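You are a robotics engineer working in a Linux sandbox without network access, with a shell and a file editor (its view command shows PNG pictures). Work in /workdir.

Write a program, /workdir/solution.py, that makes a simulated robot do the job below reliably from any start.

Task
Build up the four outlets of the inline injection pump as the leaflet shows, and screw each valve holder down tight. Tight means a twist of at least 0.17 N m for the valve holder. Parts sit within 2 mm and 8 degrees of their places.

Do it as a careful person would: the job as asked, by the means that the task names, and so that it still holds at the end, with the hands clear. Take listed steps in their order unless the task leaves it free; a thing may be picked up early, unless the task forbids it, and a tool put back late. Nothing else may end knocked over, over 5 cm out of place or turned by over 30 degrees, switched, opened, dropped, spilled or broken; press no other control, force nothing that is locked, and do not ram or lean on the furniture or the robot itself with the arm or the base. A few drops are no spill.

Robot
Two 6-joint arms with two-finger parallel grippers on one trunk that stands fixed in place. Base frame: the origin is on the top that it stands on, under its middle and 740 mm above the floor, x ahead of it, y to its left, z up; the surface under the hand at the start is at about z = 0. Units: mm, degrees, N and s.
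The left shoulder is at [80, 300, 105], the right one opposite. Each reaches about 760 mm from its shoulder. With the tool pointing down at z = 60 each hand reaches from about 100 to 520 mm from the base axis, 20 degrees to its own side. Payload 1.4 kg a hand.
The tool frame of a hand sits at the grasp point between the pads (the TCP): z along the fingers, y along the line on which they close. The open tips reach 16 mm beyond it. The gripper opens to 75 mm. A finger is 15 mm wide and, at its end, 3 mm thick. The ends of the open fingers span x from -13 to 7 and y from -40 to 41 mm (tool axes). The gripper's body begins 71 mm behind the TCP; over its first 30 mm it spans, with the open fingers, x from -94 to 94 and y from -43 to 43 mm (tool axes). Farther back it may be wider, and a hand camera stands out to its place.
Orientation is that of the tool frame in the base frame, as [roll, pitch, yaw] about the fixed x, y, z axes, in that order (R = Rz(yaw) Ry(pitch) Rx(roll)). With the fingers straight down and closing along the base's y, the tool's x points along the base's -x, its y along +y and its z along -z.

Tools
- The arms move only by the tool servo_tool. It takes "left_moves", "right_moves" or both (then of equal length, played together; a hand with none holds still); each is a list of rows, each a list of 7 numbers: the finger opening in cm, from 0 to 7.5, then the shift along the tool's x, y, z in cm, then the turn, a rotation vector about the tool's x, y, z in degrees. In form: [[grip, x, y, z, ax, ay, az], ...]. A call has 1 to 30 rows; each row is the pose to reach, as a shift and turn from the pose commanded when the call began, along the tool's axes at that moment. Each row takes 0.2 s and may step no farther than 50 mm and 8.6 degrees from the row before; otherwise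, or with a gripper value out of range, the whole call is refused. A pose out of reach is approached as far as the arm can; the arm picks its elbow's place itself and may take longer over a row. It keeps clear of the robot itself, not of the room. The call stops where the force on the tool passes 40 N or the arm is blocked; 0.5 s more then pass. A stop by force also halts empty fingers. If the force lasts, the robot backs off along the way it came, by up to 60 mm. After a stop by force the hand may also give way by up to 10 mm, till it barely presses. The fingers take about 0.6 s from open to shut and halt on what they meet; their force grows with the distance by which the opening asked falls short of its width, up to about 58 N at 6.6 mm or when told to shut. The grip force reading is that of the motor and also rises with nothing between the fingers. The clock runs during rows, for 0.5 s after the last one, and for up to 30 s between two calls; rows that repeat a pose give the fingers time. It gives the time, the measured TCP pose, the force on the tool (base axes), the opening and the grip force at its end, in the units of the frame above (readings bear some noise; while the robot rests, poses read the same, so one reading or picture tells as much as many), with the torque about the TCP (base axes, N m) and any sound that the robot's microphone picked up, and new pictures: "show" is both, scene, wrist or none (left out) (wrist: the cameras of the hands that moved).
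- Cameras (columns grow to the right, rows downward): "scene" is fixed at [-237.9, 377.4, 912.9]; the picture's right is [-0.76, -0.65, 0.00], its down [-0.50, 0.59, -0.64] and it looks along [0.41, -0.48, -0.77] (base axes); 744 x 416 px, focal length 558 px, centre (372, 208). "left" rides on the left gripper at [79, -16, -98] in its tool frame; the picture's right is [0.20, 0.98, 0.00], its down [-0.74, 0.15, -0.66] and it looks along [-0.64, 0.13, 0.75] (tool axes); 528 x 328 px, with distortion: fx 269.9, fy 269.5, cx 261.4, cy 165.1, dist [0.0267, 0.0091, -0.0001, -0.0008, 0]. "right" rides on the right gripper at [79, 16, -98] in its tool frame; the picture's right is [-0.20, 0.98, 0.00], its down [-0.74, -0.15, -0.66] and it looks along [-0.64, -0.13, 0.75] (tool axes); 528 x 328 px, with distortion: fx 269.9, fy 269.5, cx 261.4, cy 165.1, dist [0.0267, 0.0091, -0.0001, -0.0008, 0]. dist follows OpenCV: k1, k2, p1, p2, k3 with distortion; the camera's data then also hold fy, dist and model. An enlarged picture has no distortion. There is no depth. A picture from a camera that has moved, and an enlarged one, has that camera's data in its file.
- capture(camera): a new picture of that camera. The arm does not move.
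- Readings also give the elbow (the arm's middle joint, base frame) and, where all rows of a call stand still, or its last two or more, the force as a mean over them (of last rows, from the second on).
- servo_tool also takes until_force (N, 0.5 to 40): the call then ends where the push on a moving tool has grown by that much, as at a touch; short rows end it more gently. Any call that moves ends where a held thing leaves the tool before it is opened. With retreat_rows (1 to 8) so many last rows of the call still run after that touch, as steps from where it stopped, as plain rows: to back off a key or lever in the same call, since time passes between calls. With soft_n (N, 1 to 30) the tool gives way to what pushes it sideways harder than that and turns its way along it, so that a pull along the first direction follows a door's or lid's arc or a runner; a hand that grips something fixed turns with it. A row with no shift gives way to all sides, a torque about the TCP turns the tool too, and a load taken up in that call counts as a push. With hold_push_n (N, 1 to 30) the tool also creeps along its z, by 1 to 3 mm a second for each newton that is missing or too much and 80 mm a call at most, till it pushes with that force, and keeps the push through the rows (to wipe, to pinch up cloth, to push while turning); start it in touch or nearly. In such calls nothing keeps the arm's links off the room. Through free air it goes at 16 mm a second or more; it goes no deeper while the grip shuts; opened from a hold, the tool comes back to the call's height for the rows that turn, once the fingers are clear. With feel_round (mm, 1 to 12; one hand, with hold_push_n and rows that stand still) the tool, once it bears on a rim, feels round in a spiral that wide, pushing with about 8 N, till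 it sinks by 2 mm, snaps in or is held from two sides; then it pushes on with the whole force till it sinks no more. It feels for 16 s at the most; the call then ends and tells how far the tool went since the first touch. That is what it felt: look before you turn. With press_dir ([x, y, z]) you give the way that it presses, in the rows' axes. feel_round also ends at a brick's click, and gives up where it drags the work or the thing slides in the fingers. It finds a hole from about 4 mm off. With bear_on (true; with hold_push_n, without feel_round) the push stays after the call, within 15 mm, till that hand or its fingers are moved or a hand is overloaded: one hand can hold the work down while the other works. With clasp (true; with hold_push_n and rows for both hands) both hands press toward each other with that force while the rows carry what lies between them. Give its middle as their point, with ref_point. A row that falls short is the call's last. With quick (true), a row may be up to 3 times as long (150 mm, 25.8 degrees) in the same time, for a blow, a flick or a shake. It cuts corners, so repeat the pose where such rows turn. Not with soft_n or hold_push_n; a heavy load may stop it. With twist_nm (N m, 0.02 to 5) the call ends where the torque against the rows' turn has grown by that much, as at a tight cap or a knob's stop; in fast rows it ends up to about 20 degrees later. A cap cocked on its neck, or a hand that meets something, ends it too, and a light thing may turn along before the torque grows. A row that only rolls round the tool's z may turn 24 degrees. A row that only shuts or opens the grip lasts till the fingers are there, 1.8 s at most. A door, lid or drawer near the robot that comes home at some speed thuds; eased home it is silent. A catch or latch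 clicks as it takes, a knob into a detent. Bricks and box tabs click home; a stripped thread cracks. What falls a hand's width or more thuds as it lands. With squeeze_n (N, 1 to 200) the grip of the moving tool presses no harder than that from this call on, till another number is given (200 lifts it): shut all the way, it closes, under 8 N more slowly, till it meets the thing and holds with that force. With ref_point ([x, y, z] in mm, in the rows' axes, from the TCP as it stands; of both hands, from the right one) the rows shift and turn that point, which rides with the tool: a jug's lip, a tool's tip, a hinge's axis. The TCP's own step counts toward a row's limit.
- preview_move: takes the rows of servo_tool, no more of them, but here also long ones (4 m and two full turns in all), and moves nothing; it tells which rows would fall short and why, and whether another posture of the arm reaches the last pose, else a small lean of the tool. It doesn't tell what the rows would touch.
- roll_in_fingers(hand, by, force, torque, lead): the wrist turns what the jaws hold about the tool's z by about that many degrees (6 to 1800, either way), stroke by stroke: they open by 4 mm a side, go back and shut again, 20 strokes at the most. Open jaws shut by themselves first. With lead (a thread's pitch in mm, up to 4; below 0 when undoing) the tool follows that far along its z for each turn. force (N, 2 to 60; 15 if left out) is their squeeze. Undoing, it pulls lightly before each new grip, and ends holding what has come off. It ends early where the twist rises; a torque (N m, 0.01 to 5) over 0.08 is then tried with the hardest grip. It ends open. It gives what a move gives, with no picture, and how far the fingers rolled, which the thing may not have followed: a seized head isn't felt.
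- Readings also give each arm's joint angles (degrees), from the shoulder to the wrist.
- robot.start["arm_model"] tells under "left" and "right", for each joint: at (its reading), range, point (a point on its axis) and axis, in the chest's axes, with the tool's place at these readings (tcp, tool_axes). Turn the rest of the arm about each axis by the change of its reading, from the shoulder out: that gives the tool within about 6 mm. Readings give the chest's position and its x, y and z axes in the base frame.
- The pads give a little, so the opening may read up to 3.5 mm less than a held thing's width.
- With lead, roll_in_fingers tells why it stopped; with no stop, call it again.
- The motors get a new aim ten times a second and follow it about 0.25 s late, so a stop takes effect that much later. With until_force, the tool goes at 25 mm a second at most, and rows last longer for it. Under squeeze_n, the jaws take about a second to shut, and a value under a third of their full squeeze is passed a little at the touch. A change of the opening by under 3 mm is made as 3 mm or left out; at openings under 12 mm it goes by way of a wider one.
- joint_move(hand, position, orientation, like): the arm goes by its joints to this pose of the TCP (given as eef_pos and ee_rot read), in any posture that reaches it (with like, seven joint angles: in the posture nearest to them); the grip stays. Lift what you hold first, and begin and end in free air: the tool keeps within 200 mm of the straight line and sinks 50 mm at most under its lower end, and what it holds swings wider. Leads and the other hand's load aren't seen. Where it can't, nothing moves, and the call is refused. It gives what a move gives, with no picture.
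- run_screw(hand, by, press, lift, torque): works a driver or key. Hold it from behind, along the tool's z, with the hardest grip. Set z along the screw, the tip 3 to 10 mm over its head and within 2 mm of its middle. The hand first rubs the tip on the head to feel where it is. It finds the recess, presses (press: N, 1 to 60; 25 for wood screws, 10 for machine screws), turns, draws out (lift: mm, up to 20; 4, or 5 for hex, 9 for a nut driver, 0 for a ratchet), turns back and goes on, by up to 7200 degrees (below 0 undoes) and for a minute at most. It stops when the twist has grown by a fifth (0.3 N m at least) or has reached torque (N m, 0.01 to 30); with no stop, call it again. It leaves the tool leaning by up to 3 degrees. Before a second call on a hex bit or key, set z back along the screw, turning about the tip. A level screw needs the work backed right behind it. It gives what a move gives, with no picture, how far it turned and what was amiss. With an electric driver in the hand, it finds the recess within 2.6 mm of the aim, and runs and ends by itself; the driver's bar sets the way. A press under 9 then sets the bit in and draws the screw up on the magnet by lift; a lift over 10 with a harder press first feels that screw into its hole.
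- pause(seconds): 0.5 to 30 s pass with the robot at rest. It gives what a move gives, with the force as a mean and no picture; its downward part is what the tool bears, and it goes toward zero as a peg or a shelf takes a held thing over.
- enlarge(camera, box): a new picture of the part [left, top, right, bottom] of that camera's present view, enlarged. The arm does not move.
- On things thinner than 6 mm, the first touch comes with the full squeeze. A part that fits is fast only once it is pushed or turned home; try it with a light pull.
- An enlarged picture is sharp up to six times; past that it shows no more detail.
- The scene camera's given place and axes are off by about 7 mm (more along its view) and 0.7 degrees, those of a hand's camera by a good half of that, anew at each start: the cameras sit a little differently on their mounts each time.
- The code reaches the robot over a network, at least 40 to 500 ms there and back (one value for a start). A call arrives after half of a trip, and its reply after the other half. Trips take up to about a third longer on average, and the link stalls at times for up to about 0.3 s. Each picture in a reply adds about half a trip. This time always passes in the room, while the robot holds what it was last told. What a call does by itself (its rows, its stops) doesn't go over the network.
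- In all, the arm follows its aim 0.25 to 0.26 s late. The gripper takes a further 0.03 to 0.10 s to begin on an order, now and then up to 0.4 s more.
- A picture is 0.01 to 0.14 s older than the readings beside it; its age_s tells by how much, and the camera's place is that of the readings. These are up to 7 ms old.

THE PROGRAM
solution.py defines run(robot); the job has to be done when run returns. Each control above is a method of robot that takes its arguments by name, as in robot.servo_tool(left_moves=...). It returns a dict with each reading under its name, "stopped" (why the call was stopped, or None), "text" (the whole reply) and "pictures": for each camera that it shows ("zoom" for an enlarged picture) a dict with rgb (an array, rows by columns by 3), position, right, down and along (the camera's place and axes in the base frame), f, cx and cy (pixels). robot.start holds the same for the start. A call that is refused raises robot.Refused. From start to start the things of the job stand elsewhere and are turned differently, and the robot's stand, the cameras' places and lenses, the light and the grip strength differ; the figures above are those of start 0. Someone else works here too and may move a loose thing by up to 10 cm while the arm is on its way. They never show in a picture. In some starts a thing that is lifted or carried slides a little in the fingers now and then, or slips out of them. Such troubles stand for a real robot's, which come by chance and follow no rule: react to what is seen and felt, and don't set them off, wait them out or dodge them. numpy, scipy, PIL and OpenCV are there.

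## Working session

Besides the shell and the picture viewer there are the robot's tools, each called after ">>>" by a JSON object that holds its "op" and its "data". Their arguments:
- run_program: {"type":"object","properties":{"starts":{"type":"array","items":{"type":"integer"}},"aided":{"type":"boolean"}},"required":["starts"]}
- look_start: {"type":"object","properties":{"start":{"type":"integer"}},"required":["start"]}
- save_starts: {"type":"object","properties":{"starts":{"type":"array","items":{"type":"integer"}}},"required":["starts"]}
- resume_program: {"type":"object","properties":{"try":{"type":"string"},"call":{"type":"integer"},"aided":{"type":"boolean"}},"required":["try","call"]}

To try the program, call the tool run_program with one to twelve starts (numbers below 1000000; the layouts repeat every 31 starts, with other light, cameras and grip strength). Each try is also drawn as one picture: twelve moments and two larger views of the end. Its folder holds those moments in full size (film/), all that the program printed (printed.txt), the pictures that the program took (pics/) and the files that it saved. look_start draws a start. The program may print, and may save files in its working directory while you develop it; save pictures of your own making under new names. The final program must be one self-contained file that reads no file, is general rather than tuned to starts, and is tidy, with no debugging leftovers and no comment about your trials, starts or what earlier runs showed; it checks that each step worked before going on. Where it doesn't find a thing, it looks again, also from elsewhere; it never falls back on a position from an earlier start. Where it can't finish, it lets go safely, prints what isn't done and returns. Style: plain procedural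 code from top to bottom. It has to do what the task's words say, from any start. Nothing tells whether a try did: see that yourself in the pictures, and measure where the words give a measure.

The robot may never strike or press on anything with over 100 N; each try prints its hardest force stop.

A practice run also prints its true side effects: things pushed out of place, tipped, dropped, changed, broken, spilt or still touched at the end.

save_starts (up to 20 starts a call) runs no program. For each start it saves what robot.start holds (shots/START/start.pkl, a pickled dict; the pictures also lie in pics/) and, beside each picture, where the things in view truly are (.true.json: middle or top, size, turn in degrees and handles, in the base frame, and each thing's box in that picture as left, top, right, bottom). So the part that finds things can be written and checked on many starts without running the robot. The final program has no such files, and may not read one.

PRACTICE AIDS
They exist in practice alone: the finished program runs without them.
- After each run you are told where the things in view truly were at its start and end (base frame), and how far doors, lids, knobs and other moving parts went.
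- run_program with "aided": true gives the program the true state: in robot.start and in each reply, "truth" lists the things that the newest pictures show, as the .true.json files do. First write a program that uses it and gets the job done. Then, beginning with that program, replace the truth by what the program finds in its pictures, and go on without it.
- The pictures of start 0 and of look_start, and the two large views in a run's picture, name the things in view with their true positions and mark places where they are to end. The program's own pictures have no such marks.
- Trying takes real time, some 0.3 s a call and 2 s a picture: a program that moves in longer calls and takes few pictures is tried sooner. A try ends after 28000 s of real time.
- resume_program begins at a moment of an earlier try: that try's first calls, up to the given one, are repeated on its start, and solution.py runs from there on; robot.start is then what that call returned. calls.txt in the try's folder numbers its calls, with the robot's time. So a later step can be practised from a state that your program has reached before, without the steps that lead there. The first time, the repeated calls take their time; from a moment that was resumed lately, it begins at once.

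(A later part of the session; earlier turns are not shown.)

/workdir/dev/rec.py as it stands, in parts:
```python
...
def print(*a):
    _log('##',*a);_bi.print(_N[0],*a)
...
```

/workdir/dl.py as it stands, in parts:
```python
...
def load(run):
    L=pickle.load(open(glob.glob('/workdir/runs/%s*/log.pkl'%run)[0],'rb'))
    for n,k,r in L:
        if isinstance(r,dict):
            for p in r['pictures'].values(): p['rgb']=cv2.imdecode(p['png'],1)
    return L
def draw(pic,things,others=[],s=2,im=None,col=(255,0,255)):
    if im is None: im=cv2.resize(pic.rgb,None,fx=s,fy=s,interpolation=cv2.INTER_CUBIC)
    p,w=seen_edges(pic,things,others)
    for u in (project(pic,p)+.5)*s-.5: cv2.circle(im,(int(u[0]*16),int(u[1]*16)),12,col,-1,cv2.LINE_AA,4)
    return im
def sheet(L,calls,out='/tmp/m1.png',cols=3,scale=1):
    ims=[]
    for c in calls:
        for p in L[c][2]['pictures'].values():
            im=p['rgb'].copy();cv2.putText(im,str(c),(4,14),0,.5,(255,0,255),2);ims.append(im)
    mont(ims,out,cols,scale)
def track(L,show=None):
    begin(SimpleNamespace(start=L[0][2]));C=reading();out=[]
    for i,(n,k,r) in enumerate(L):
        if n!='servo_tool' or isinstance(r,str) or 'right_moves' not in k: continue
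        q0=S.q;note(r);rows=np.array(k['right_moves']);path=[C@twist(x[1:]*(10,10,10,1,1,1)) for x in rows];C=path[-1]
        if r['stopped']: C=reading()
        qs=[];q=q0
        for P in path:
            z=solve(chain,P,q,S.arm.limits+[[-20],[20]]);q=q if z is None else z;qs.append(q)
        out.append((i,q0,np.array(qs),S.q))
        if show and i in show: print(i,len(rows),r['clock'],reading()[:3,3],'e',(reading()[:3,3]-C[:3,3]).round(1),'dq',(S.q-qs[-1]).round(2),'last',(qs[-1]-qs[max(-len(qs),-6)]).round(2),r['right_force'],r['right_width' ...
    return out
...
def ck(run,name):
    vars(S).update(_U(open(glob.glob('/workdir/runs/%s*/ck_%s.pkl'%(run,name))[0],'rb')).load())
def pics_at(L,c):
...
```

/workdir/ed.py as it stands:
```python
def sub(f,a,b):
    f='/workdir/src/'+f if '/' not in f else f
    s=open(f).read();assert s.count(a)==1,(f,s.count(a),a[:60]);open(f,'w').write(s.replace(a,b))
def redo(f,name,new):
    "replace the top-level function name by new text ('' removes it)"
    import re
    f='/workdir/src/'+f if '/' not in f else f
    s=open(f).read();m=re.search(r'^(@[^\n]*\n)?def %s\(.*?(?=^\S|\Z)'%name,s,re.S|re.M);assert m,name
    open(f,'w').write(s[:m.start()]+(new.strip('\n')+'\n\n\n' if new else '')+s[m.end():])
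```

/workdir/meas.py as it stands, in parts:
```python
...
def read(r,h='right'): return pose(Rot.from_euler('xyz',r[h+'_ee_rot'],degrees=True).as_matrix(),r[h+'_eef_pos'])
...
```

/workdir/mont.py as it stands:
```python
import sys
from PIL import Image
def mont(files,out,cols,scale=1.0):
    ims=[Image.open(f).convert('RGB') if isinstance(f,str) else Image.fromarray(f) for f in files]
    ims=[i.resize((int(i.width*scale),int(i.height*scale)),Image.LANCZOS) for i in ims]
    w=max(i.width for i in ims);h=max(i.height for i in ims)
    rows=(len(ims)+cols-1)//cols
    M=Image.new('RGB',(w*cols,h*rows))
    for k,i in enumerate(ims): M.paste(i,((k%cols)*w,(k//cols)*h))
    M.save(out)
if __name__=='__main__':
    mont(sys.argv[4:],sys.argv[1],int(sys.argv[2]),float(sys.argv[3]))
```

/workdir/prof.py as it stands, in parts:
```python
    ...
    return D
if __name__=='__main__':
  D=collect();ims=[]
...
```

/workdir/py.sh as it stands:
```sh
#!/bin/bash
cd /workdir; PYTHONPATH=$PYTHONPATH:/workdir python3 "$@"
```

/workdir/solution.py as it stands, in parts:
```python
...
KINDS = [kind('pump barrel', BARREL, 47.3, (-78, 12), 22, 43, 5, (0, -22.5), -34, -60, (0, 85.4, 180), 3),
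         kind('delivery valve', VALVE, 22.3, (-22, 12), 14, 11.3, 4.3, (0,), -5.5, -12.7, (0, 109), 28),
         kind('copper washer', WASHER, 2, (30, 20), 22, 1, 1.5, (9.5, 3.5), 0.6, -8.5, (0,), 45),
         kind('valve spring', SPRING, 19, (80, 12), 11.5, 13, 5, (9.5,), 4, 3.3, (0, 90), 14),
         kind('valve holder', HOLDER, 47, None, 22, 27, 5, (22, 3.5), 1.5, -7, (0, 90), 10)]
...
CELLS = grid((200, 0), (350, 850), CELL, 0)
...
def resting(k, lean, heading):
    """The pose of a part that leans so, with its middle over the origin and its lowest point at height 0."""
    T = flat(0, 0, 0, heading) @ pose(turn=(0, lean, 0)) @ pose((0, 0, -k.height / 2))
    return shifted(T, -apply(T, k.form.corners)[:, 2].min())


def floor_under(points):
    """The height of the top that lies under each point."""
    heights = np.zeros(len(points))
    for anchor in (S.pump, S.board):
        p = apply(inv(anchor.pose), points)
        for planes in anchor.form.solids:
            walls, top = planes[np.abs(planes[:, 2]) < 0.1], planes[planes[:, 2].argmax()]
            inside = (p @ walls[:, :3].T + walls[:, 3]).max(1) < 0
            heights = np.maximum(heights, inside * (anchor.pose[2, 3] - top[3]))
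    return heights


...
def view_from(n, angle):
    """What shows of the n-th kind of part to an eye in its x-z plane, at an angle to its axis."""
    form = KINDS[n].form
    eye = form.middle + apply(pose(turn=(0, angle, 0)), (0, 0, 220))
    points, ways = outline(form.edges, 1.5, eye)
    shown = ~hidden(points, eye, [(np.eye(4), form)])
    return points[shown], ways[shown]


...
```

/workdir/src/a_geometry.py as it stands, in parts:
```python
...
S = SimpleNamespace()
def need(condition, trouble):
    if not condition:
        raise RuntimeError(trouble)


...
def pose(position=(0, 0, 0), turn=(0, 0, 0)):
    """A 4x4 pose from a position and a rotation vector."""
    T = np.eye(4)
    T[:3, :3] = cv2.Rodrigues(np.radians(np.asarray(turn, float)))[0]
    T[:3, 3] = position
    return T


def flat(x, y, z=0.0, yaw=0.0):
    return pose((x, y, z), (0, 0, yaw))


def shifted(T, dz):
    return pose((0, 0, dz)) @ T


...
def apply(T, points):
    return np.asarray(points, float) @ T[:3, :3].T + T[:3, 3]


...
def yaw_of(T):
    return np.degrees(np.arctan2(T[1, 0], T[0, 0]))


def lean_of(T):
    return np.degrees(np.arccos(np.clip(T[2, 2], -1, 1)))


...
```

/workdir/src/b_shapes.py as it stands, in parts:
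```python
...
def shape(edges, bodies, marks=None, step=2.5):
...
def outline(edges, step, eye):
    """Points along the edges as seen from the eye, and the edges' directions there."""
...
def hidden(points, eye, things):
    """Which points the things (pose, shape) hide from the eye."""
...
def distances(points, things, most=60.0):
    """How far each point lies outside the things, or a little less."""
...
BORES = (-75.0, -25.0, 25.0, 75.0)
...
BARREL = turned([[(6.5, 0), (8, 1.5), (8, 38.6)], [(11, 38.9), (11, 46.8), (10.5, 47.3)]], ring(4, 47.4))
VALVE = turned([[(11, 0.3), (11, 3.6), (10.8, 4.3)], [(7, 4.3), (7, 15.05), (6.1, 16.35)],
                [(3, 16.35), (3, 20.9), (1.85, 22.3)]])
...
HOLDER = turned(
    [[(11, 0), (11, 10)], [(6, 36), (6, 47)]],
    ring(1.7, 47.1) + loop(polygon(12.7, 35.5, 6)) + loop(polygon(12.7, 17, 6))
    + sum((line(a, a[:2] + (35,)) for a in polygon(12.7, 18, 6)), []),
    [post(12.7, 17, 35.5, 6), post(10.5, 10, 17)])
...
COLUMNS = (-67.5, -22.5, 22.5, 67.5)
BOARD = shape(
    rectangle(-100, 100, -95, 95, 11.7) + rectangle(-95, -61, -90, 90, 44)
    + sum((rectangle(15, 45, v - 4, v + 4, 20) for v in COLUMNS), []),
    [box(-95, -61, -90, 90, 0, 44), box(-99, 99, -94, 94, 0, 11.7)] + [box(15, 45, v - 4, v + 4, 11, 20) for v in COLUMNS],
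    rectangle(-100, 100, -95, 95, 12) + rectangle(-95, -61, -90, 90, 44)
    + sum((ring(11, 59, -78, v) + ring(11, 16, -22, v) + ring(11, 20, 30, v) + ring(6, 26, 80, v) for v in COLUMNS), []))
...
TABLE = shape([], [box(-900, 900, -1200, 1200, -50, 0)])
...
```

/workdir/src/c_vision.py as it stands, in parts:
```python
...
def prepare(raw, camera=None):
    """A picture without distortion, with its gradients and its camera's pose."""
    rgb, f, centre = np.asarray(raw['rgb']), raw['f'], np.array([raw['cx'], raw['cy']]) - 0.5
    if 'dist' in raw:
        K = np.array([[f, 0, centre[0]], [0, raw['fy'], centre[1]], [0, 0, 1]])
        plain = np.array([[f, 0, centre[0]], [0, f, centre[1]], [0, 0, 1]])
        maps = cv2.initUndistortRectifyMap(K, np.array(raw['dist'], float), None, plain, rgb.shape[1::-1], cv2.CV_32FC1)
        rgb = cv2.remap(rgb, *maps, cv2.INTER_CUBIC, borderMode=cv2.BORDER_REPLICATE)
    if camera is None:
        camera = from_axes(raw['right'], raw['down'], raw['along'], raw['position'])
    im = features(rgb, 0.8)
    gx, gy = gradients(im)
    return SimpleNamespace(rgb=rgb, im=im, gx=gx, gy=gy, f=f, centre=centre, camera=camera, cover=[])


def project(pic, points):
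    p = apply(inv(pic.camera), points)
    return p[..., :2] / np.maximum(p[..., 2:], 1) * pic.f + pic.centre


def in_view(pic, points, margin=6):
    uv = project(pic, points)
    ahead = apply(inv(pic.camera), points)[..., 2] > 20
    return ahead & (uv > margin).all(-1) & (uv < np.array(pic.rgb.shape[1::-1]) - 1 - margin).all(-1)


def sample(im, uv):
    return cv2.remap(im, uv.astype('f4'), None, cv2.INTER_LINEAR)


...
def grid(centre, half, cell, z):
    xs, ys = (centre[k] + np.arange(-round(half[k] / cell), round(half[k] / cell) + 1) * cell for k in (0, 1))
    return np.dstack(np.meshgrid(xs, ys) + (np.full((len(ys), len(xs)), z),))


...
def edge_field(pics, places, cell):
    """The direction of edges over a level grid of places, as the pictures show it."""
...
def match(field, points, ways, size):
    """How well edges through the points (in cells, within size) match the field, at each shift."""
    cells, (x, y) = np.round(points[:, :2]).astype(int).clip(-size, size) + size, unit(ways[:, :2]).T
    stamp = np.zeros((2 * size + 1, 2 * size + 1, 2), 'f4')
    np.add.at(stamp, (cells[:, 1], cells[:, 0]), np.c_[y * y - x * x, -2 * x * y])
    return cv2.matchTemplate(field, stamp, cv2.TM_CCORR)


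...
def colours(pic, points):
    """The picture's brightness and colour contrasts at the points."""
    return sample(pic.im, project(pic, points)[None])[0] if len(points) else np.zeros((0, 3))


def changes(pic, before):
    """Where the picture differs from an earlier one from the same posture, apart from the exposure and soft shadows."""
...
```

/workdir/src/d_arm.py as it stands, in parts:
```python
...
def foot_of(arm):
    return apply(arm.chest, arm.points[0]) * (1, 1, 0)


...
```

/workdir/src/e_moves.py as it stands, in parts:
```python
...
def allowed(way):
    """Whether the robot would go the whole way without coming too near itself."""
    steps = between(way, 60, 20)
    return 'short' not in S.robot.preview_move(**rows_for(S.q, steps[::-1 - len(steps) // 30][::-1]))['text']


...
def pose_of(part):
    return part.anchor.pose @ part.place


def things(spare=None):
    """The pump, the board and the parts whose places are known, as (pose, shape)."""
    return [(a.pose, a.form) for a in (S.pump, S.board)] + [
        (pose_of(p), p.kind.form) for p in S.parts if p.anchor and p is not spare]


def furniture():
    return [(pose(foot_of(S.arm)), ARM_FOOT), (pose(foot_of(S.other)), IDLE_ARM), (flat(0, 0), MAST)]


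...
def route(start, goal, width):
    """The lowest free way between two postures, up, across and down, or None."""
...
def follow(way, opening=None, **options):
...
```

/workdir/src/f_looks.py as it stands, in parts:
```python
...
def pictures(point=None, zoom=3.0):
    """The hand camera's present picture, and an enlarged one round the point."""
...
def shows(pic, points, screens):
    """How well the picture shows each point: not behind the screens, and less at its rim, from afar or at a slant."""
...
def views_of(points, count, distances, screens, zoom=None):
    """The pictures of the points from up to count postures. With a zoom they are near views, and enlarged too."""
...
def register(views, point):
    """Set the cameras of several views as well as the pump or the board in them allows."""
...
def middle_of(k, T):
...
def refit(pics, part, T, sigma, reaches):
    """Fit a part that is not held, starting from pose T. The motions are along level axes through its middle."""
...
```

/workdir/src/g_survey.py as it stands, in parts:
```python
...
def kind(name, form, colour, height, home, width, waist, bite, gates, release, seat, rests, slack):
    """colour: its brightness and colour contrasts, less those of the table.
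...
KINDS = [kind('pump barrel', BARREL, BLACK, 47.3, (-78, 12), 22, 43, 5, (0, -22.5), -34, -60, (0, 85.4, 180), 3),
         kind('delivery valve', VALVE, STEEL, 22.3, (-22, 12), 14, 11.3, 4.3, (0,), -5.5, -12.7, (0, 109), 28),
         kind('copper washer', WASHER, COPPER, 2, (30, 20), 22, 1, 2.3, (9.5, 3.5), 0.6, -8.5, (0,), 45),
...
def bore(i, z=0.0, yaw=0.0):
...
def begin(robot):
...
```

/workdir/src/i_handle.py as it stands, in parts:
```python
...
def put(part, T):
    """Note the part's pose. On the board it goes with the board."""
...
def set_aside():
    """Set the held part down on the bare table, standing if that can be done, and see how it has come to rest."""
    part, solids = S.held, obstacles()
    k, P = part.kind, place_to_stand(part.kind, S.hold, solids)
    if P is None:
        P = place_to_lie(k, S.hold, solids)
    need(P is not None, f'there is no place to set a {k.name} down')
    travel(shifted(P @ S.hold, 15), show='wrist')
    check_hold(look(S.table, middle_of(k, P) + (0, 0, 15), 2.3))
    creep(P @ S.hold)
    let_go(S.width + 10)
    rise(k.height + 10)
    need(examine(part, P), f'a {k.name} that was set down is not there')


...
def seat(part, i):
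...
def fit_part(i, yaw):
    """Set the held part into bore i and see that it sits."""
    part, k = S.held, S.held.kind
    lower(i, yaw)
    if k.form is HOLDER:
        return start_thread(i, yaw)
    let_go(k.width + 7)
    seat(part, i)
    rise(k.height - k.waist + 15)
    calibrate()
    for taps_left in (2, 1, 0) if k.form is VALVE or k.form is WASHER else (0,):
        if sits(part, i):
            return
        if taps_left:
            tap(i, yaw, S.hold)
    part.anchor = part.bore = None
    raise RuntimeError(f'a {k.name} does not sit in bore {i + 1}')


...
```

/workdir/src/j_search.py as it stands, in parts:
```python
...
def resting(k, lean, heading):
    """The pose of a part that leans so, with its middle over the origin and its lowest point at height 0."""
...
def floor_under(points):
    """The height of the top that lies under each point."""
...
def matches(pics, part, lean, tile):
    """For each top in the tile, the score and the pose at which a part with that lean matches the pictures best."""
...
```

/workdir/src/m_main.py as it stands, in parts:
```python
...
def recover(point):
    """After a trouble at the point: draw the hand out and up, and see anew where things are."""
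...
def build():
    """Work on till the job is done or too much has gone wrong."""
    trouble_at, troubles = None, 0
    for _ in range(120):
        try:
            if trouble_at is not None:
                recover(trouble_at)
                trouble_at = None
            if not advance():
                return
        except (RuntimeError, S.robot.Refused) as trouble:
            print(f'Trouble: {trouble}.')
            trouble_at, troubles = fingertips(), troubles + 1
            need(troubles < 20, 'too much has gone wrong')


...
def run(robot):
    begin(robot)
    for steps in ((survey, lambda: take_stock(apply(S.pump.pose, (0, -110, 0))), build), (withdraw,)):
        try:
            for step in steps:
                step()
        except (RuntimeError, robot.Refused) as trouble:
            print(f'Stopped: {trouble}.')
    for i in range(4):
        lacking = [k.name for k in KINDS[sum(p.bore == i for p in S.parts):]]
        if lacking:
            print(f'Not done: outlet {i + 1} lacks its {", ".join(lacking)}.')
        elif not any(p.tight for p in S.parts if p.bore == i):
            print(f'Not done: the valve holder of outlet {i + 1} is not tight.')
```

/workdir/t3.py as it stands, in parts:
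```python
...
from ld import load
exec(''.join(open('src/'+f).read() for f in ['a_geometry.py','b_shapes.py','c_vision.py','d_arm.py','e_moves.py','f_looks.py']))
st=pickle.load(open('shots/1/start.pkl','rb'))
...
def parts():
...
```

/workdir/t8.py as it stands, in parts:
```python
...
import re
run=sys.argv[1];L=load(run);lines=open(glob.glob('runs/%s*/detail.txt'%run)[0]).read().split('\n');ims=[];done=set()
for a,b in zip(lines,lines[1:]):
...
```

View /tmp/m_020_start0.png

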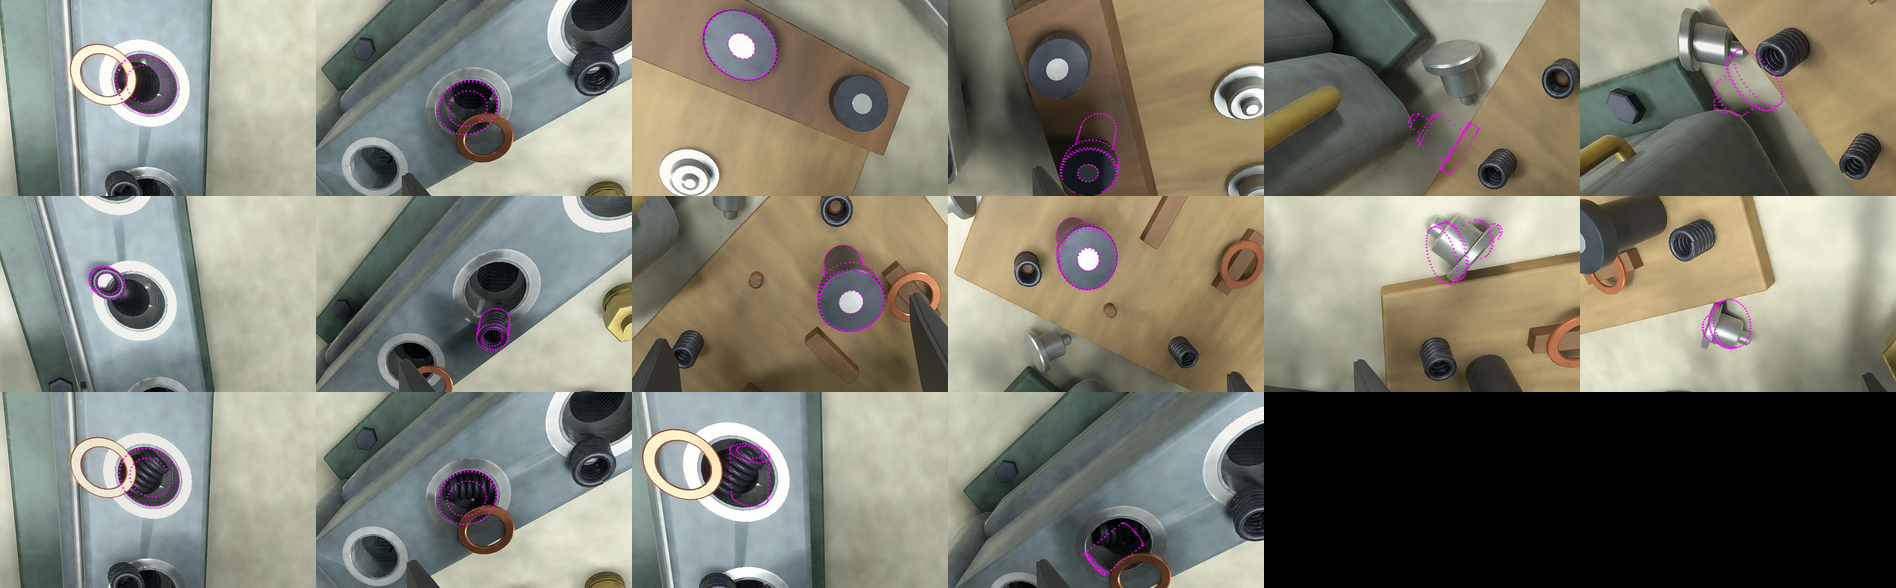

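View /tmp/m_020_start6.png

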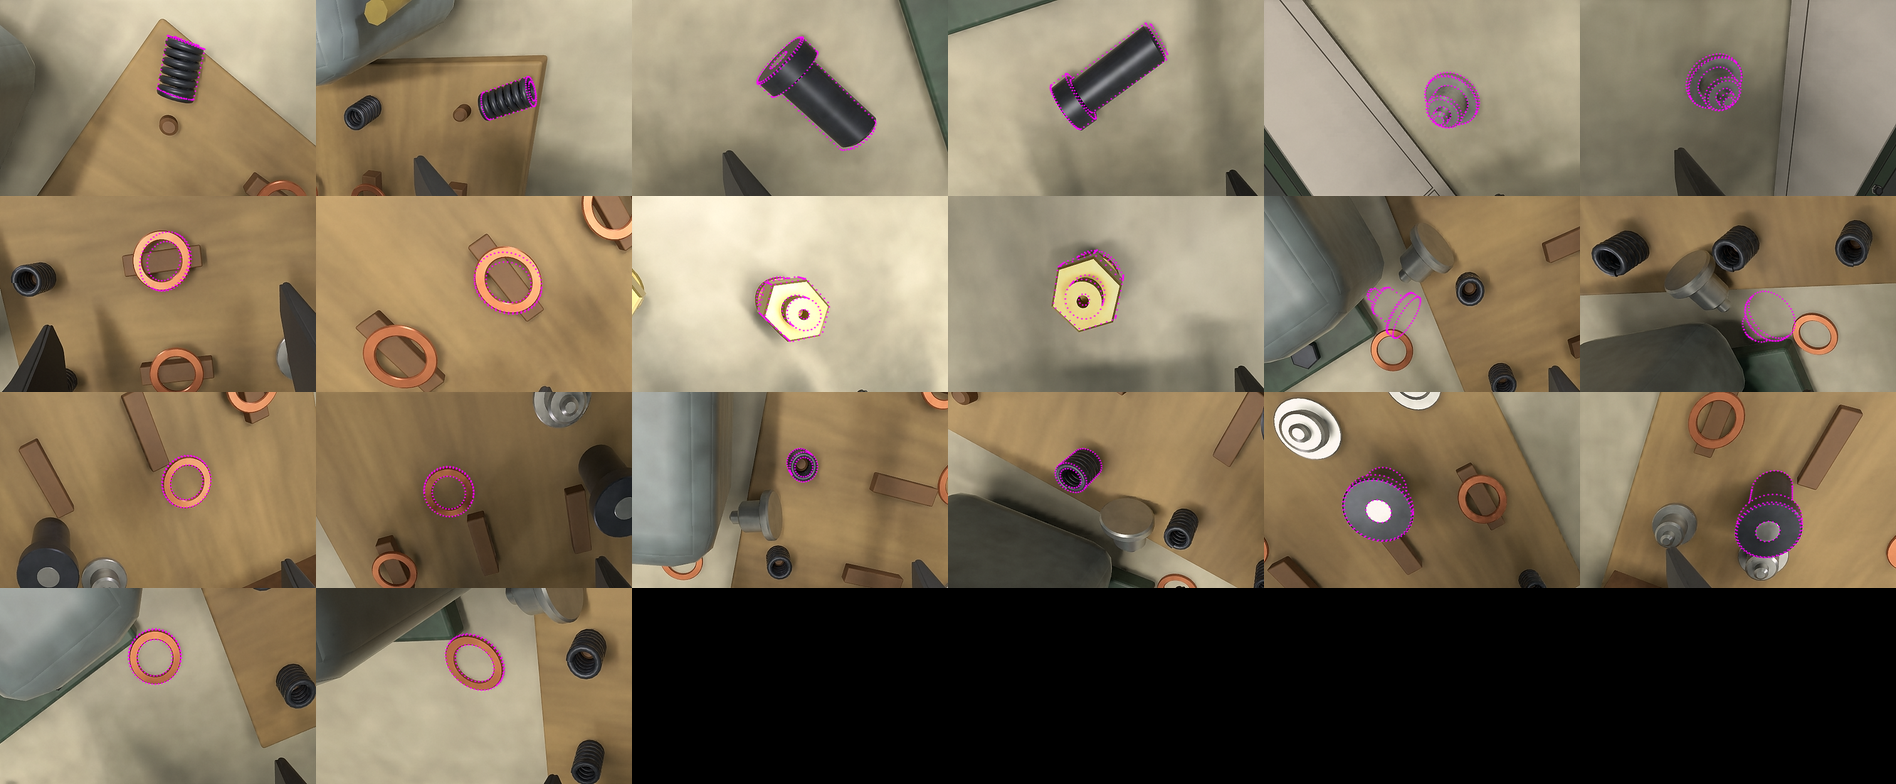

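```bash
cd /workdir && cat > t9.py <<'EOF'
from dl import *
def cases(run,only=None):
    L=load(run);lines=open(glob.glob('runs/%s*/detail.txt'%run)[0]).read().split('\n');done=set()
    for a,b in zip(lines,lines[1:]):
        if ' ASTRAY ' in a and ' CLOSE ' in b:
            t=eval(a[a.index('{'):]);rnd=a.split()[2];key=(t['name'],tuple(t['centre']))
            if key in done or only and only not in t['name']: continue
            done.add(key)
            begin(SimpleNamespace(start=L[0][2]));ck(run,'r'+rnd);S.barred=[];S.opening=75;S.fix=np.eye(4)
            for p in S.parts: p.kind=[k for k in KINDS if k.name==p.kind.name][0]
            Tb={'020_start0':flat(178.4,66.7,0,-75),'020_start6':flat(321.5,-290.5,0,-98)}[run]@inv(S.board.pose);P=apply(inv(Tb),t['centre'])
            near=[p for p in S.parts if p.anchor and norm(middle_of(p.kind,pose_of(p))-P)<8]
            for p in near: p.anchor=None
            cs=[c for c in range(int(a.split()[0])+1,int(b.split()[0])+1) if L[c][0]=='servo_tool' and L[c][2]['pictures']]
            if not cs: continue
            views=register([pics_at(L,c) for c in cs],P)
            yield t,P,views,bool(near)
if __name__=='__main__':
    ims=[]
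    for run in ('020_start0','020_start6'):
        for t,P,views,near in cases(run,'valve'):
            if t['name']!='delivery valve' or t['tilt']<50: continue
            pics=[v[1] for v in views];part=SimpleNamespace(kind=KINDS[1],anchor=None)
            ms=matches(pics,part,109,P);print(t,P.round(1))
            for s,T in ms: print('  ',round(float(s),2),middle_of(part.kind,T).round(1))
            z=floor_under(P[None])[0]
            best=max((refit(pics,part,pose((*P[:2],z))@resting(part.kind,109,h),(3,3,.1,.1,.1,10),(3,2,2,1.5,1,1,.7)) for h in range(0,360,15)),key=lambda f:f.score)
            print('  brute',round(best.score,2),middle_of(part.kind,best.pose).round(1))
            ims+=[draw(p,[(best.pose,VALVE)],s=1) for p in pics]
    mont(ims,'/tmp/m1.png',4,.9)
EOF
./py.sh t9.py
```

```text
{'name': 'delivery valve', 'centre': [170.0, -51.0, 8.0], 'size': [22.0, 22.0, 22.0], 'yaw': 81.0, 'tilt': 110, 'foot_top_z': [-8.0, 24.0]} [150.8 -45.2   7.8]
   0.26 [150.8 -49.7   8. ]
   0.2 [162.8 -21.2  19.5]
   0.23 [165.8 -67.7  20.6]
   0.0 [126.8 -69.2 118.9]
  brute 0.54 [151.  -45.6   7.9]
{'name': 'delivery valve', 'centre': [91.0, -33.0, 8.0], 'size': [22.0, 22.0, 22.0], 'yaw': 33.0, 'tilt': 109, 'foot_top_z': [-8.0, 24.0]} [ 71.4 -29.2   7.8]
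   0.25 [ 80.4 -21.7   8. ]
   0.21 [ 87.9 -42.7  19.5]
  brute 0.44 [ 71.2 -28.8   8. ]
{'name': 'delivery valve', 'centre': [313.0, -385.0, 20.0], 'size': [22.0, 22.0, 22.0], 'yaw': 169.0, 'tilt': 110, 'foot_top_z': [2.0, 38.0]} [ 303.3 -378.9   19.7]
   0.26 [ 310.8 -401.4    8. ]
   0.36 [ 279.3 -369.9   19.3]
   0.22 [ 288.3 -383.4  119. ]
  brute 0.6 [ 302.6 -380.5   19.4]
```

View /tmp/m1.png

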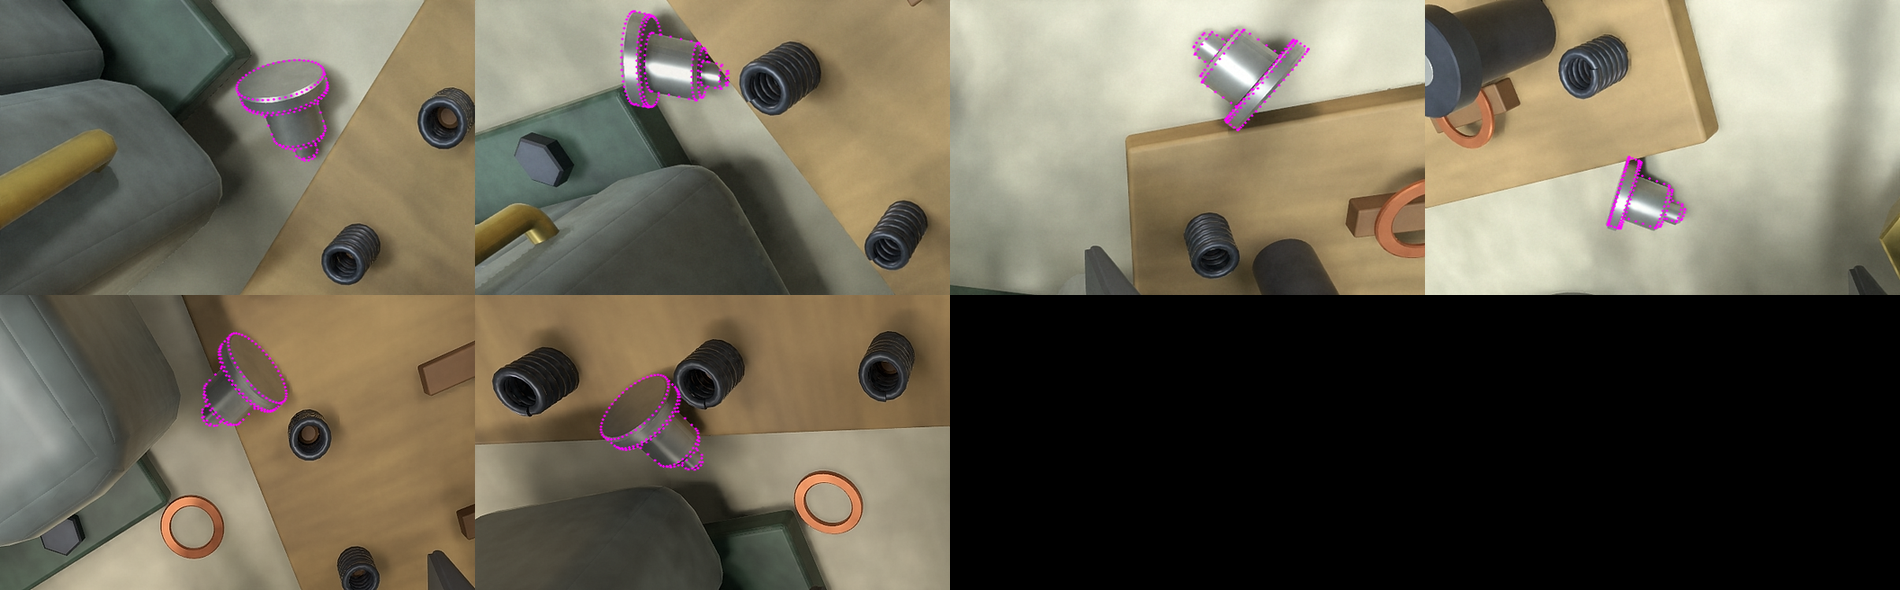

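```bash
cd /workdir && cp src/j_search.py old/j_search_draft.py && cat > src/j_search.py <<'EOF'
# ---------------------------------------------------------------- searching for parts

ANY_LEAN = (20, 40, 60, 75, 100, 120, 140, 160)


def resting(k, lean, heading):
    """The pose of a part that leans so, with its middle over the origin and its lowest point at height 0."""
    T = flat(0, 0, 0, heading) @ pose(turn=(0, lean, 0)) @ pose((0, 0, -k.height / 2))
    return shifted(T, -apply(T, k.form.corners)[:, 2].min())


def floor_under(points):
    """The height of the top that lies under each point."""
    heights = np.zeros(len(points))
    for anchor in (S.pump, S.board):
        p = apply(inv(anchor.pose), points)
        for planes in anchor.form.solids:
            walls, top = planes[np.abs(planes[:, 2]) < 0.1], planes[planes[:, 2].argmax()]
            inside = (p @ walls[:, :3].T + walls[:, 3]).max(1) < 0
            heights = np.maximum(heights, inside * (anchor.pose[2, 3] - top[3]))
    return heights


@functools.cache
def view_from(n, angle):
    """What shows of the n-th kind of part to an eye in its x-z plane, at an angle to its axis."""
    form = KINDS[n].form
    eye = form.middle + apply(pose(turn=(0, angle, 0)), (0, 0, 190))
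    points, ways = outline(form.edges, 1.0, eye)
    shown = ~hidden(points, eye, [(np.eye(4), form)])
    return points[shown], ways[shown]


def matches(pics, part, point):
    """Poses near the point at which the part's outline matches the pictures, with their scores: for each top there
    and each lean, the best few."""
    k, cell, half, found = part.kind, 0.8, 22, []
    n, size = [other is k for other in KINDS].index(True), int(k.form.radius * 1.5 / cell)
    places = grid(point, (half, half), cell, 0)
    floor = floor_under(places.reshape(-1, 3)).reshape(places.shape[:2])
    for z, lean in itertools.product(np.unique(floor), k.rests + ANY_LEAN[:4 if k.reversible else 8]):
        poses = [pose((*point[:2], z)) @ resting(k, lean, heading)
                 for heading in range(0, 360, 360 if lean % 180 == 0 else 10 if 30 < lean < 150 else 30)]
        middle, total = middle_of(k, poses[0]), np.zeros((len(poses), *floor.shape), 'f4')
        for pic in pics:
            eye = pic.camera[:3, 3]
            field = edge_field([pic], grid(middle, np.full(2, (len(floor) // 2 + size) * cell), cell, middle[2]), cell)
            for m, T in enumerate(poses):
                x, y, up = apply(inv(T), eye) - k.form.middle
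                points, ways = view_from(n, round(np.degrees(np.arctan2(np.hypot(x, y), up)) / 5) * 5)
                T = T @ flat(0, 0, 0, np.degrees(np.arctan2(y, x)))
                a, b = (apply(T, p) - eye for p in (points, points + 0.1 * ways))
                a, b = (eye + p * (middle[2] - eye[2]) / p[:, 2:] for p in (a, b))
                total[m] += cv2.dilate(match(field, (a - middle) / cell, b - a, size), None) / len(a) / len(pics)
        total *= cv2.dilate((floor == z).astype('u1'), np.ones((17, 17))) * (floor <= z)
        for _ in range(3):
            m, i, j = np.unravel_index(total.argmax(), total.shape)
            found.append((total[m, i, j], pose(places[i, j] - places[len(floor) // 2, len(floor) // 2]) @ poses[m]))
            total[:, norm(places - places[i, j], axis=2) < 6] = 0
    return found


def likeness(im, k, sheen=0.45):
    """From 0 to 1 for each pixel: how much it has the colour of that kind of part, which may shine so much brighter."""
    off = im - S.beige - k.colour
    off[..., 0] /= np.where(off[..., 0] > 0, sheen, 0.45)
    return np.exp(-0.5 * ((off / (1, 0.17, 0.09)) ** 2).sum(-1)).astype('f4')


def core(k, T):
    """Points inside a part at pose T."""
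    return apply(T, k.form.middle + np.vstack([(k.form.corners - k.form.middle) * (0.8, 0.8, s) for s in (0.85, 0.4)]))


def plausible(pics, part, T):
    """From 0 to 1: whether there is room for the part at pose T, and a picture shows its colour, or glare, there."""
    points, best = core(part.kind, T), 0
    others = things(part)[2:] + [(S.board.pose, BOARD), (flat(0, 0), TABLE)]
    in_hole = lean_of(T) < 10 and (part.kind.form is BARREL or floor_under(T[None, :3, 3])[0] > 120)
    if not in_hole and np.mean(distances(points, others) < -1) > 0.15:
        return 0.0
    for pic in pics:
        shown = points[shows(pic, points, things(part)) > 0]
        if len(shown):
            glare = sample(pic.rgb, project(pic, shown)[None])[0].max(1) > 245
            best = max(best, np.maximum(likeness(colours(pic, shown), part.kind, 0.8), 0.3 * glare).sum() / (len(shown) + 5))
    return min(1.0, best / 0.35)


def judge(pics, part, T):
    """How well the part at pose T matches the pictures, each of which may be a little off, in outline and colour."""
    singly = [refit([pic], part, T, (1, 1, 0.5, 0.1, 0.1, 0.1), (1.5, 1, 0.7, 0.4)) for pic in pics]
    edges = sum(found.score * found.count for found in singly) / (sum(found.count for found in singly) + 20)
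    return edges * plausible(pics, part, T)


def fit_loose(pics, part, T):
    """Fit a part from pose T on. If it does not rest on a flat top there, its lean is free and it counts for less."""
    k, leaning = part.kind, min(abs(lean_of(T) - rest) for rest in part.kind.rests) > 1
    sigma = (3, 3, 3, 10, 10, 10) if leaning else (3, 3, 0.3, 0.2, 0.2, 10)
    found = max((refit(pics, part, T @ flat(0, 0, 0, spin), sigma, (2.5, 2, 1.5, 1.5, 1, 1, 0.7))
                 for spin in ((0, 20, 40) if k.form is HOLDER else (0,))), key=lambda found: found.score)
    propped = distances(apply(found.pose, k.form.corners), things(part)).min() < 3
    found.score = judge(pics, part, found.pose) - leaning * (0.06 if propped else 0.2)
    return found


def identify(pics, part, point):
    """The best fit of the part to near pictures of the place about the point."""
    k = part.kind
    rough = sorted(matches(pics, part, point), key=lambda m: -m[0])[:40]
    starts = [T for _, T in sorted(rough, key=lambda m: -m[0] * plausible(pics, part, m[1]))]
    rested = [T for T in starts if min(abs(lean_of(T) - rest) for rest in k.rests) < 1]
    lodged = [bore(i, z) for i in range(4) if kind_due(i) is k for z in k.gates + (k.seat,)]
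    lodged += [S.board.pose @ flat(k.home[0], v, k.home[1]) for v in COLUMNS if k.home]
    starts = starts[:5] + rested[:3] + [T for T in lodged if norm(T[:2, 3] - point[:2]) < 22]
    return max((fit_loose(pics, part, T) for T in starts), key=lambda found: found.score)


def kind_due(i):
    """The kind of part that goes into bore i next."""
    return (KINDS + [None])[sum(p.bore == i for p in S.parts)]


def examine(part, point):
    """Look closely, from two sides, whether the part is near the point. If so, note it and tell."""
    k, points = part.kind, point + grid((0, 0), (12, 12), 12, 4).reshape(-1, 3)
    views = views_of(points, 2, (165, 200, 260), things() + furniture(), 2.6)
    found = views and identify([view[1] for view in register(views, point)], part, point)
    if not found or found.score < 0.38:
        return False
    put(part, found.pose)
    for i in range(4):
        x, y, z = (inv(bore(i, k.seat)) @ found.pose)[:3, 3]
        if kind_due(i) is k and np.hypot(x, y) < 3 and abs(z) < (7.5 if k.form is HOLDER else 2.5):
            seat(part, i)
            part.place = flat(BORES[i], 0, k.seat + z * (k.form is HOLDER), yaw_of(inv(bore(i)) @ found.pose))
    return True


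def missing():
    return [p for p in S.parts if not p.anchor and p is not S.held]


def suspect(pics, k, examined):
    """The likeliest place, besides those examined, where the pictures show something new in the colour of that kind."""
    near = (norm(CELLS - foot_of(S.arm), axis=2) < 560) & (CELLS[..., 0] > -40)
    for point in examined:
        near &= norm(CELLS[..., :2] - point[:2], axis=2) > 20
    places = CELLS[near] + np.outer(floor_under(CELLS[near]), (0, 0, 1))
    places = np.vstack([places + (0, 0, z) for z in (min(k.height, 8), min(k.height + 8, 26))])
    total, count = 0, 0.2
    for pic in pics:
        new = likeness(pic.im, k) * pic.changed
        for T, form in things()[2:]:
            corners = apply(T, form.middle + 1.15 * (form.corners - form.middle))
            if in_view(pic, corners[0], -60) and corners[:, 2].max() > floor_under(T[None, :3, 3])[0]:
                cv2.fillConvexPoly(new, cv2.convexHull(project(pic, corners).astype('i4')), 0)
        weight = shows(pic, places, things() + furniture())
        total += weight * sample(cv2.GaussianBlur(new, (0, 0), 5), project(pic, places).reshape(2, -1, 2)).ravel()
        count += weight
    return places[(total / count).argmax()] if np.max(total / count) > 0.05 else None


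def search(pics):
    """Examine the places at which the pictures may show the missing parts."""
    for k in KINDS:
        in_vain = []
        while pics and len(in_vain) < 6 and any(p.kind is k for p in missing()):
            point = suspect(pics, k, in_vain)
            if point is None:
                break
            if not examine(next(p for p in missing() if p.kind is k), point):
                in_vain.append(point)


def look_again():
    """New pictures from the postures of the survey, with what has changed in them marked."""
    pics = []
    for before in S.before:
        way = route(S.q, before.q, 75)
        if way and allowed(way):
            follow(way, 75, show='wrist')
            pics += register([pictures()], before.camera[:3, 3])[0]
            pics[-1].changed = changes(pics[-1], before)
    return pics


def take_stock(point):
    """After a trouble at the point: see whether the loose parts are in their places, and find those that are not."""
    pics = look_again()
    for part in [p for p in S.parts if p.anchor and p.bore is None]:
        middle = middle_of(part.kind, pose_of(part))
        clear = [pic for pic in pics if shows(pic, middle[None] + (0, 0, part.kind.height / 2), things(part))[0] > 0.3]
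        if clear and max(judge([pic], part, pose_of(part)) for pic in clear) < 0.3:
            part.anchor = None
            examine(part, middle)
    search(pics)
    for centre in (point, *apply(S.pump.pose, [(0, 90, 0), (0, -90, 0)]), S.board.pose[:3, 3]):
        if missing():
            area = grid(centre, (120, 120), 20, 0).reshape(-1, 3)
            views = views_of(area + np.outer(floor_under(area) + 5, (0, 0, 1)), 3, (220, 300), things()[:2] + furniture())
            search([view[0] for view in register(views, centre)])


EOF
python3 - <<'EOF'
from ed import *
sub('c_vision.py','camera=camera, cover=[])','camera=camera, cover=[], changed=1)')
sub('i_handle.py',"need(examine(part, P), f'a {k.name} that was set down is not there')","need(examine(part, middle_of(k, P)), f'a {k.name} that was set down is not there')")
sub('i_handle.py',"""    part.anchor = part.bore = None
    raise RuntimeError(f'a {k.name} does not sit in bore {i + 1}')""","""    part.anchor = part.bore = None
    examine(part, bore(i)[:3, 3])
    need(part.bore == i, f'a {k.name} does not sit in bore {i + 1}')""")
sub('m_main.py',"(survey, lambda: take_stock(apply(S.pump.pose, (0, -110, 0))), build)","(survey, build)")
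sub('m_main.py',"""        try:
            if trouble_at is not None:
                recover(trouble_at)
                trouble_at = None
""","""        try:
            if trouble_at is not None:
                recover(trouble_at)
                trouble_at = None
            elif missing():
                search(S.before)
""")
EOF
cat > t8.py <<'EOF'
from t9 import *
ims=[]
for run in sys.argv[1].split(','):
    for t,P,views,near in cases(run):
        pics=[v[1] for v in views];o=[];t0=time.time()
        for k in KINDS:
            if len(sys.argv)<3 and k.name!=t['name']: continue
            part=SimpleNamespace(kind=k,anchor=None);f=identify(pics,part,P+(5,-4,0))
            o.append('%s%.2f'%('*' if k.name==t['name'] else '',f.score))
            if k.name==t['name']: best=f;kk=k;col=plausible(pics,part,f.pose)
        print(t['name'],t['centre'],t['tilt'],len(pics),' '.join(o),'err',(middle_of(kk,best.pose)-P).round(1),'lean %.0f col %.2f cpu %.0f'%(lean_of(best.pose),col,time.time()-t0),flush=True)
        ims+=[draw(p,[(best.pose,kk.form)],s=1) for p in pics]
mont(ims,'/tmp/m1.png',8,.45)
EOF
./py.sh t8.py 020_start0,020_start6 all
```

```text
pump barrel [93.0, 124.0, 36.0] 0 2 *0.86 0.63 0.09 0.29 0.02 err [-0.1  0.6 -0.1] lean 0 col 1.00 cpu 13
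delivery valve [107.0, 70.0, 23.0] 0 2 0.28 *0.83 0.49 0.39 0.14 err [0.4 0.5 0.1] lean 0 col 1.00 cpu 5
copper washer [121.0, 20.0, 21.0] 0 2 0.02 0.22 *0.76 0.04 0.02 err [-0.1  0.1 -0.1] lean 0 col 1.00 cpu 9
valve spring [134.0, -28.0, 22.0] 0 2 0.05 0.15 0.01 *0.81 0.02 err [-0.2 -0.1 -0.3] lean 0 col 1.00 cpu 10
pump barrel [136.0, 136.0, 36.0] 0 2 *0.80 0.68 0.12 0.34 0.02 err [-0.3  0.2 -1.8] lean 0 col 1.00 cpu 13
delivery valve [151.0, 82.0, 23.0] 0 2 0.23 *0.83 0.39 0.38 0.11 err [-0.   0.1  0.1] lean 0 col 1.00 cpu 6
copper washer [210.0, -164.0, 126.0] 0 2 0.25 0.58 *0.66 0.31 0.17 err [-0.3 -1.   0.3] lean 0 col 0.80 cpu 17
valve spring [178.0, -16.0, 22.0] 0 2 0.07 0.20 0.01 *0.79 0.02 err [-0.8 -0.4 -0.8] lean 0 col 1.00 cpu 13
pump barrel [180.0, 149.0, 36.0] 0 2 *0.84 0.72 0.04 0.34 0.02 err [ 0.3 -0.5 -0.8] lean 0 col 1.00 cpu 13
delivery valve [194.0, 94.0, 23.0] 0 2 0.22 *0.82 0.46 0.35 0.14 err [ 0.6 -0.1  0.4] lean 0 col 1.00 cpu 5
copper washer [208.0, 44.0, 21.0] 0 2 0.07 0.22 *0.61 0.09 0.07 err [ 0.1 -0.4 -0. ] lean 0 col 0.80 cpu 9
valve spring [221.0, -5.0, 22.0] 0 2 0.03 0.14 0.01 *0.77 0.03 err [ 0.   0.2 -0.4] lean 0 col 1.00 cpu 10
pump barrel [223.0, 160.0, 36.0] 0 2 *0.83 0.72 0.05 0.37 0.01 err [ 0.5 -0.4 -1. ] lean 0 col 1.00 cpu 12
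delivery valve [170.0, -51.0, 8.0] 110 2 0.13 *0.51 0.00 0.39 0.01 err [ 0.2 -0.5  0. ] lean 109 col 1.00 cpu 16
copper washer [251.0, 56.0, 21.0] 0 2 0.00 0.01 *0.81 0.00 0.02 err [ 0.6 -0.8  0. ] lean 0 col 1.00 cpu 13
valve spring [215.0, -206.0, 135.0] 0 2 0.25 0.27 0.00 *0.65 0.00 err [-1.3 -1.2 -0.7] lean 0 col 1.00 cpu 14
pump barrel [142.0, -5.0, 36.0] 0 2 *0.85 0.25 0.21 0.27 0.03 err [-0.3  0.4 -0.8] lean 0 col 1.00 cpu 10
delivery valve [91.0, -33.0, 8.0] 109 2 0.11 *0.28 0.02 0.24 0.01 err [ 5.9 -3.2  0.8] lean 109 col 1.00 cpu 10
copper washer [209.0, -164.0, 126.0] 0 2 0.31 0.55 *0.03 0.27 0.00 err [15.8 -2.1  0.5] lean 0 col 0.06 cpu 17
valve spring [225.0, -164.0, 109.0] 108 2 0.29 0.58 0.64 *0.27 0.06 err [-13.3  -2.9  22.7] lean 90 col 0.75 cpu 10
valve spring [225.0, -363.0, 18.0] 90 2 0.15 0.17 0.01 *0.51 0.01 err [-0.6 -1.9 -0.7] lean 90 col 1.00 cpu 9
pump barrel [363.0, -540.0, 10.0] 85 2 *0.69 0.38 0.00 0.25 0.00 err [-1.7 -2.9  1.6] lean 85 col 1.00 cpu 5
delivery valve [465.0, -443.0, 11.0] 0 2 0.16 *0.74 0.00 0.32 0.00 err [-0.4 -2.2  0.4] lean 0 col 1.00 cpu 5
copper washer [295.0, -315.0, 21.0] 0 2 0.17 0.20 *0.82 0.10 0.06 err [ 0.1 -2.  -0.8] lean 0 col 1.00 cpu 9
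valve holder [111.0, -596.0, 24.0] 0 2 0.38 0.25 0.27 0.25 *0.63 err [ 0.1 -2.  -0.6] lean 1 col 0.86 cpu 5
delivery valve [313.0, -385.0, 20.0] 110 2 0.17 *0.55 0.06 0.34 0.01 err [-0.7 -1.6 -0.1] lean 109 col 1.00 cpu 13
copper washer [290.0, -287.0, 13.0] 0 2 0.00 0.01 *0.84 0.00 0.02 err [ 0.1 -1.8 -0.5] lean 0 col 1.00 cpu 9
valve spring [288.0, -365.0, 22.0] 0 2 0.11 0.62 0.01 *0.81 0.01 err [ 0.1 -1.5 -0.2] lean 0 col 1.00 cpu 9
pump barrel [354.0, -302.0, 36.0] 0 2 *0.84 0.21 0.29 0.24 0.03 err [-0.2 -1.4 -0.4] lean 0 col 1.00 cpu 9
copper washer [342.0, -421.0, 1.0] 0 2 0.05 0.49 *0.84 0.11 0.00 err [-0.2 -1.1  0.1] lean 0 col 1.00 cpu 9
```

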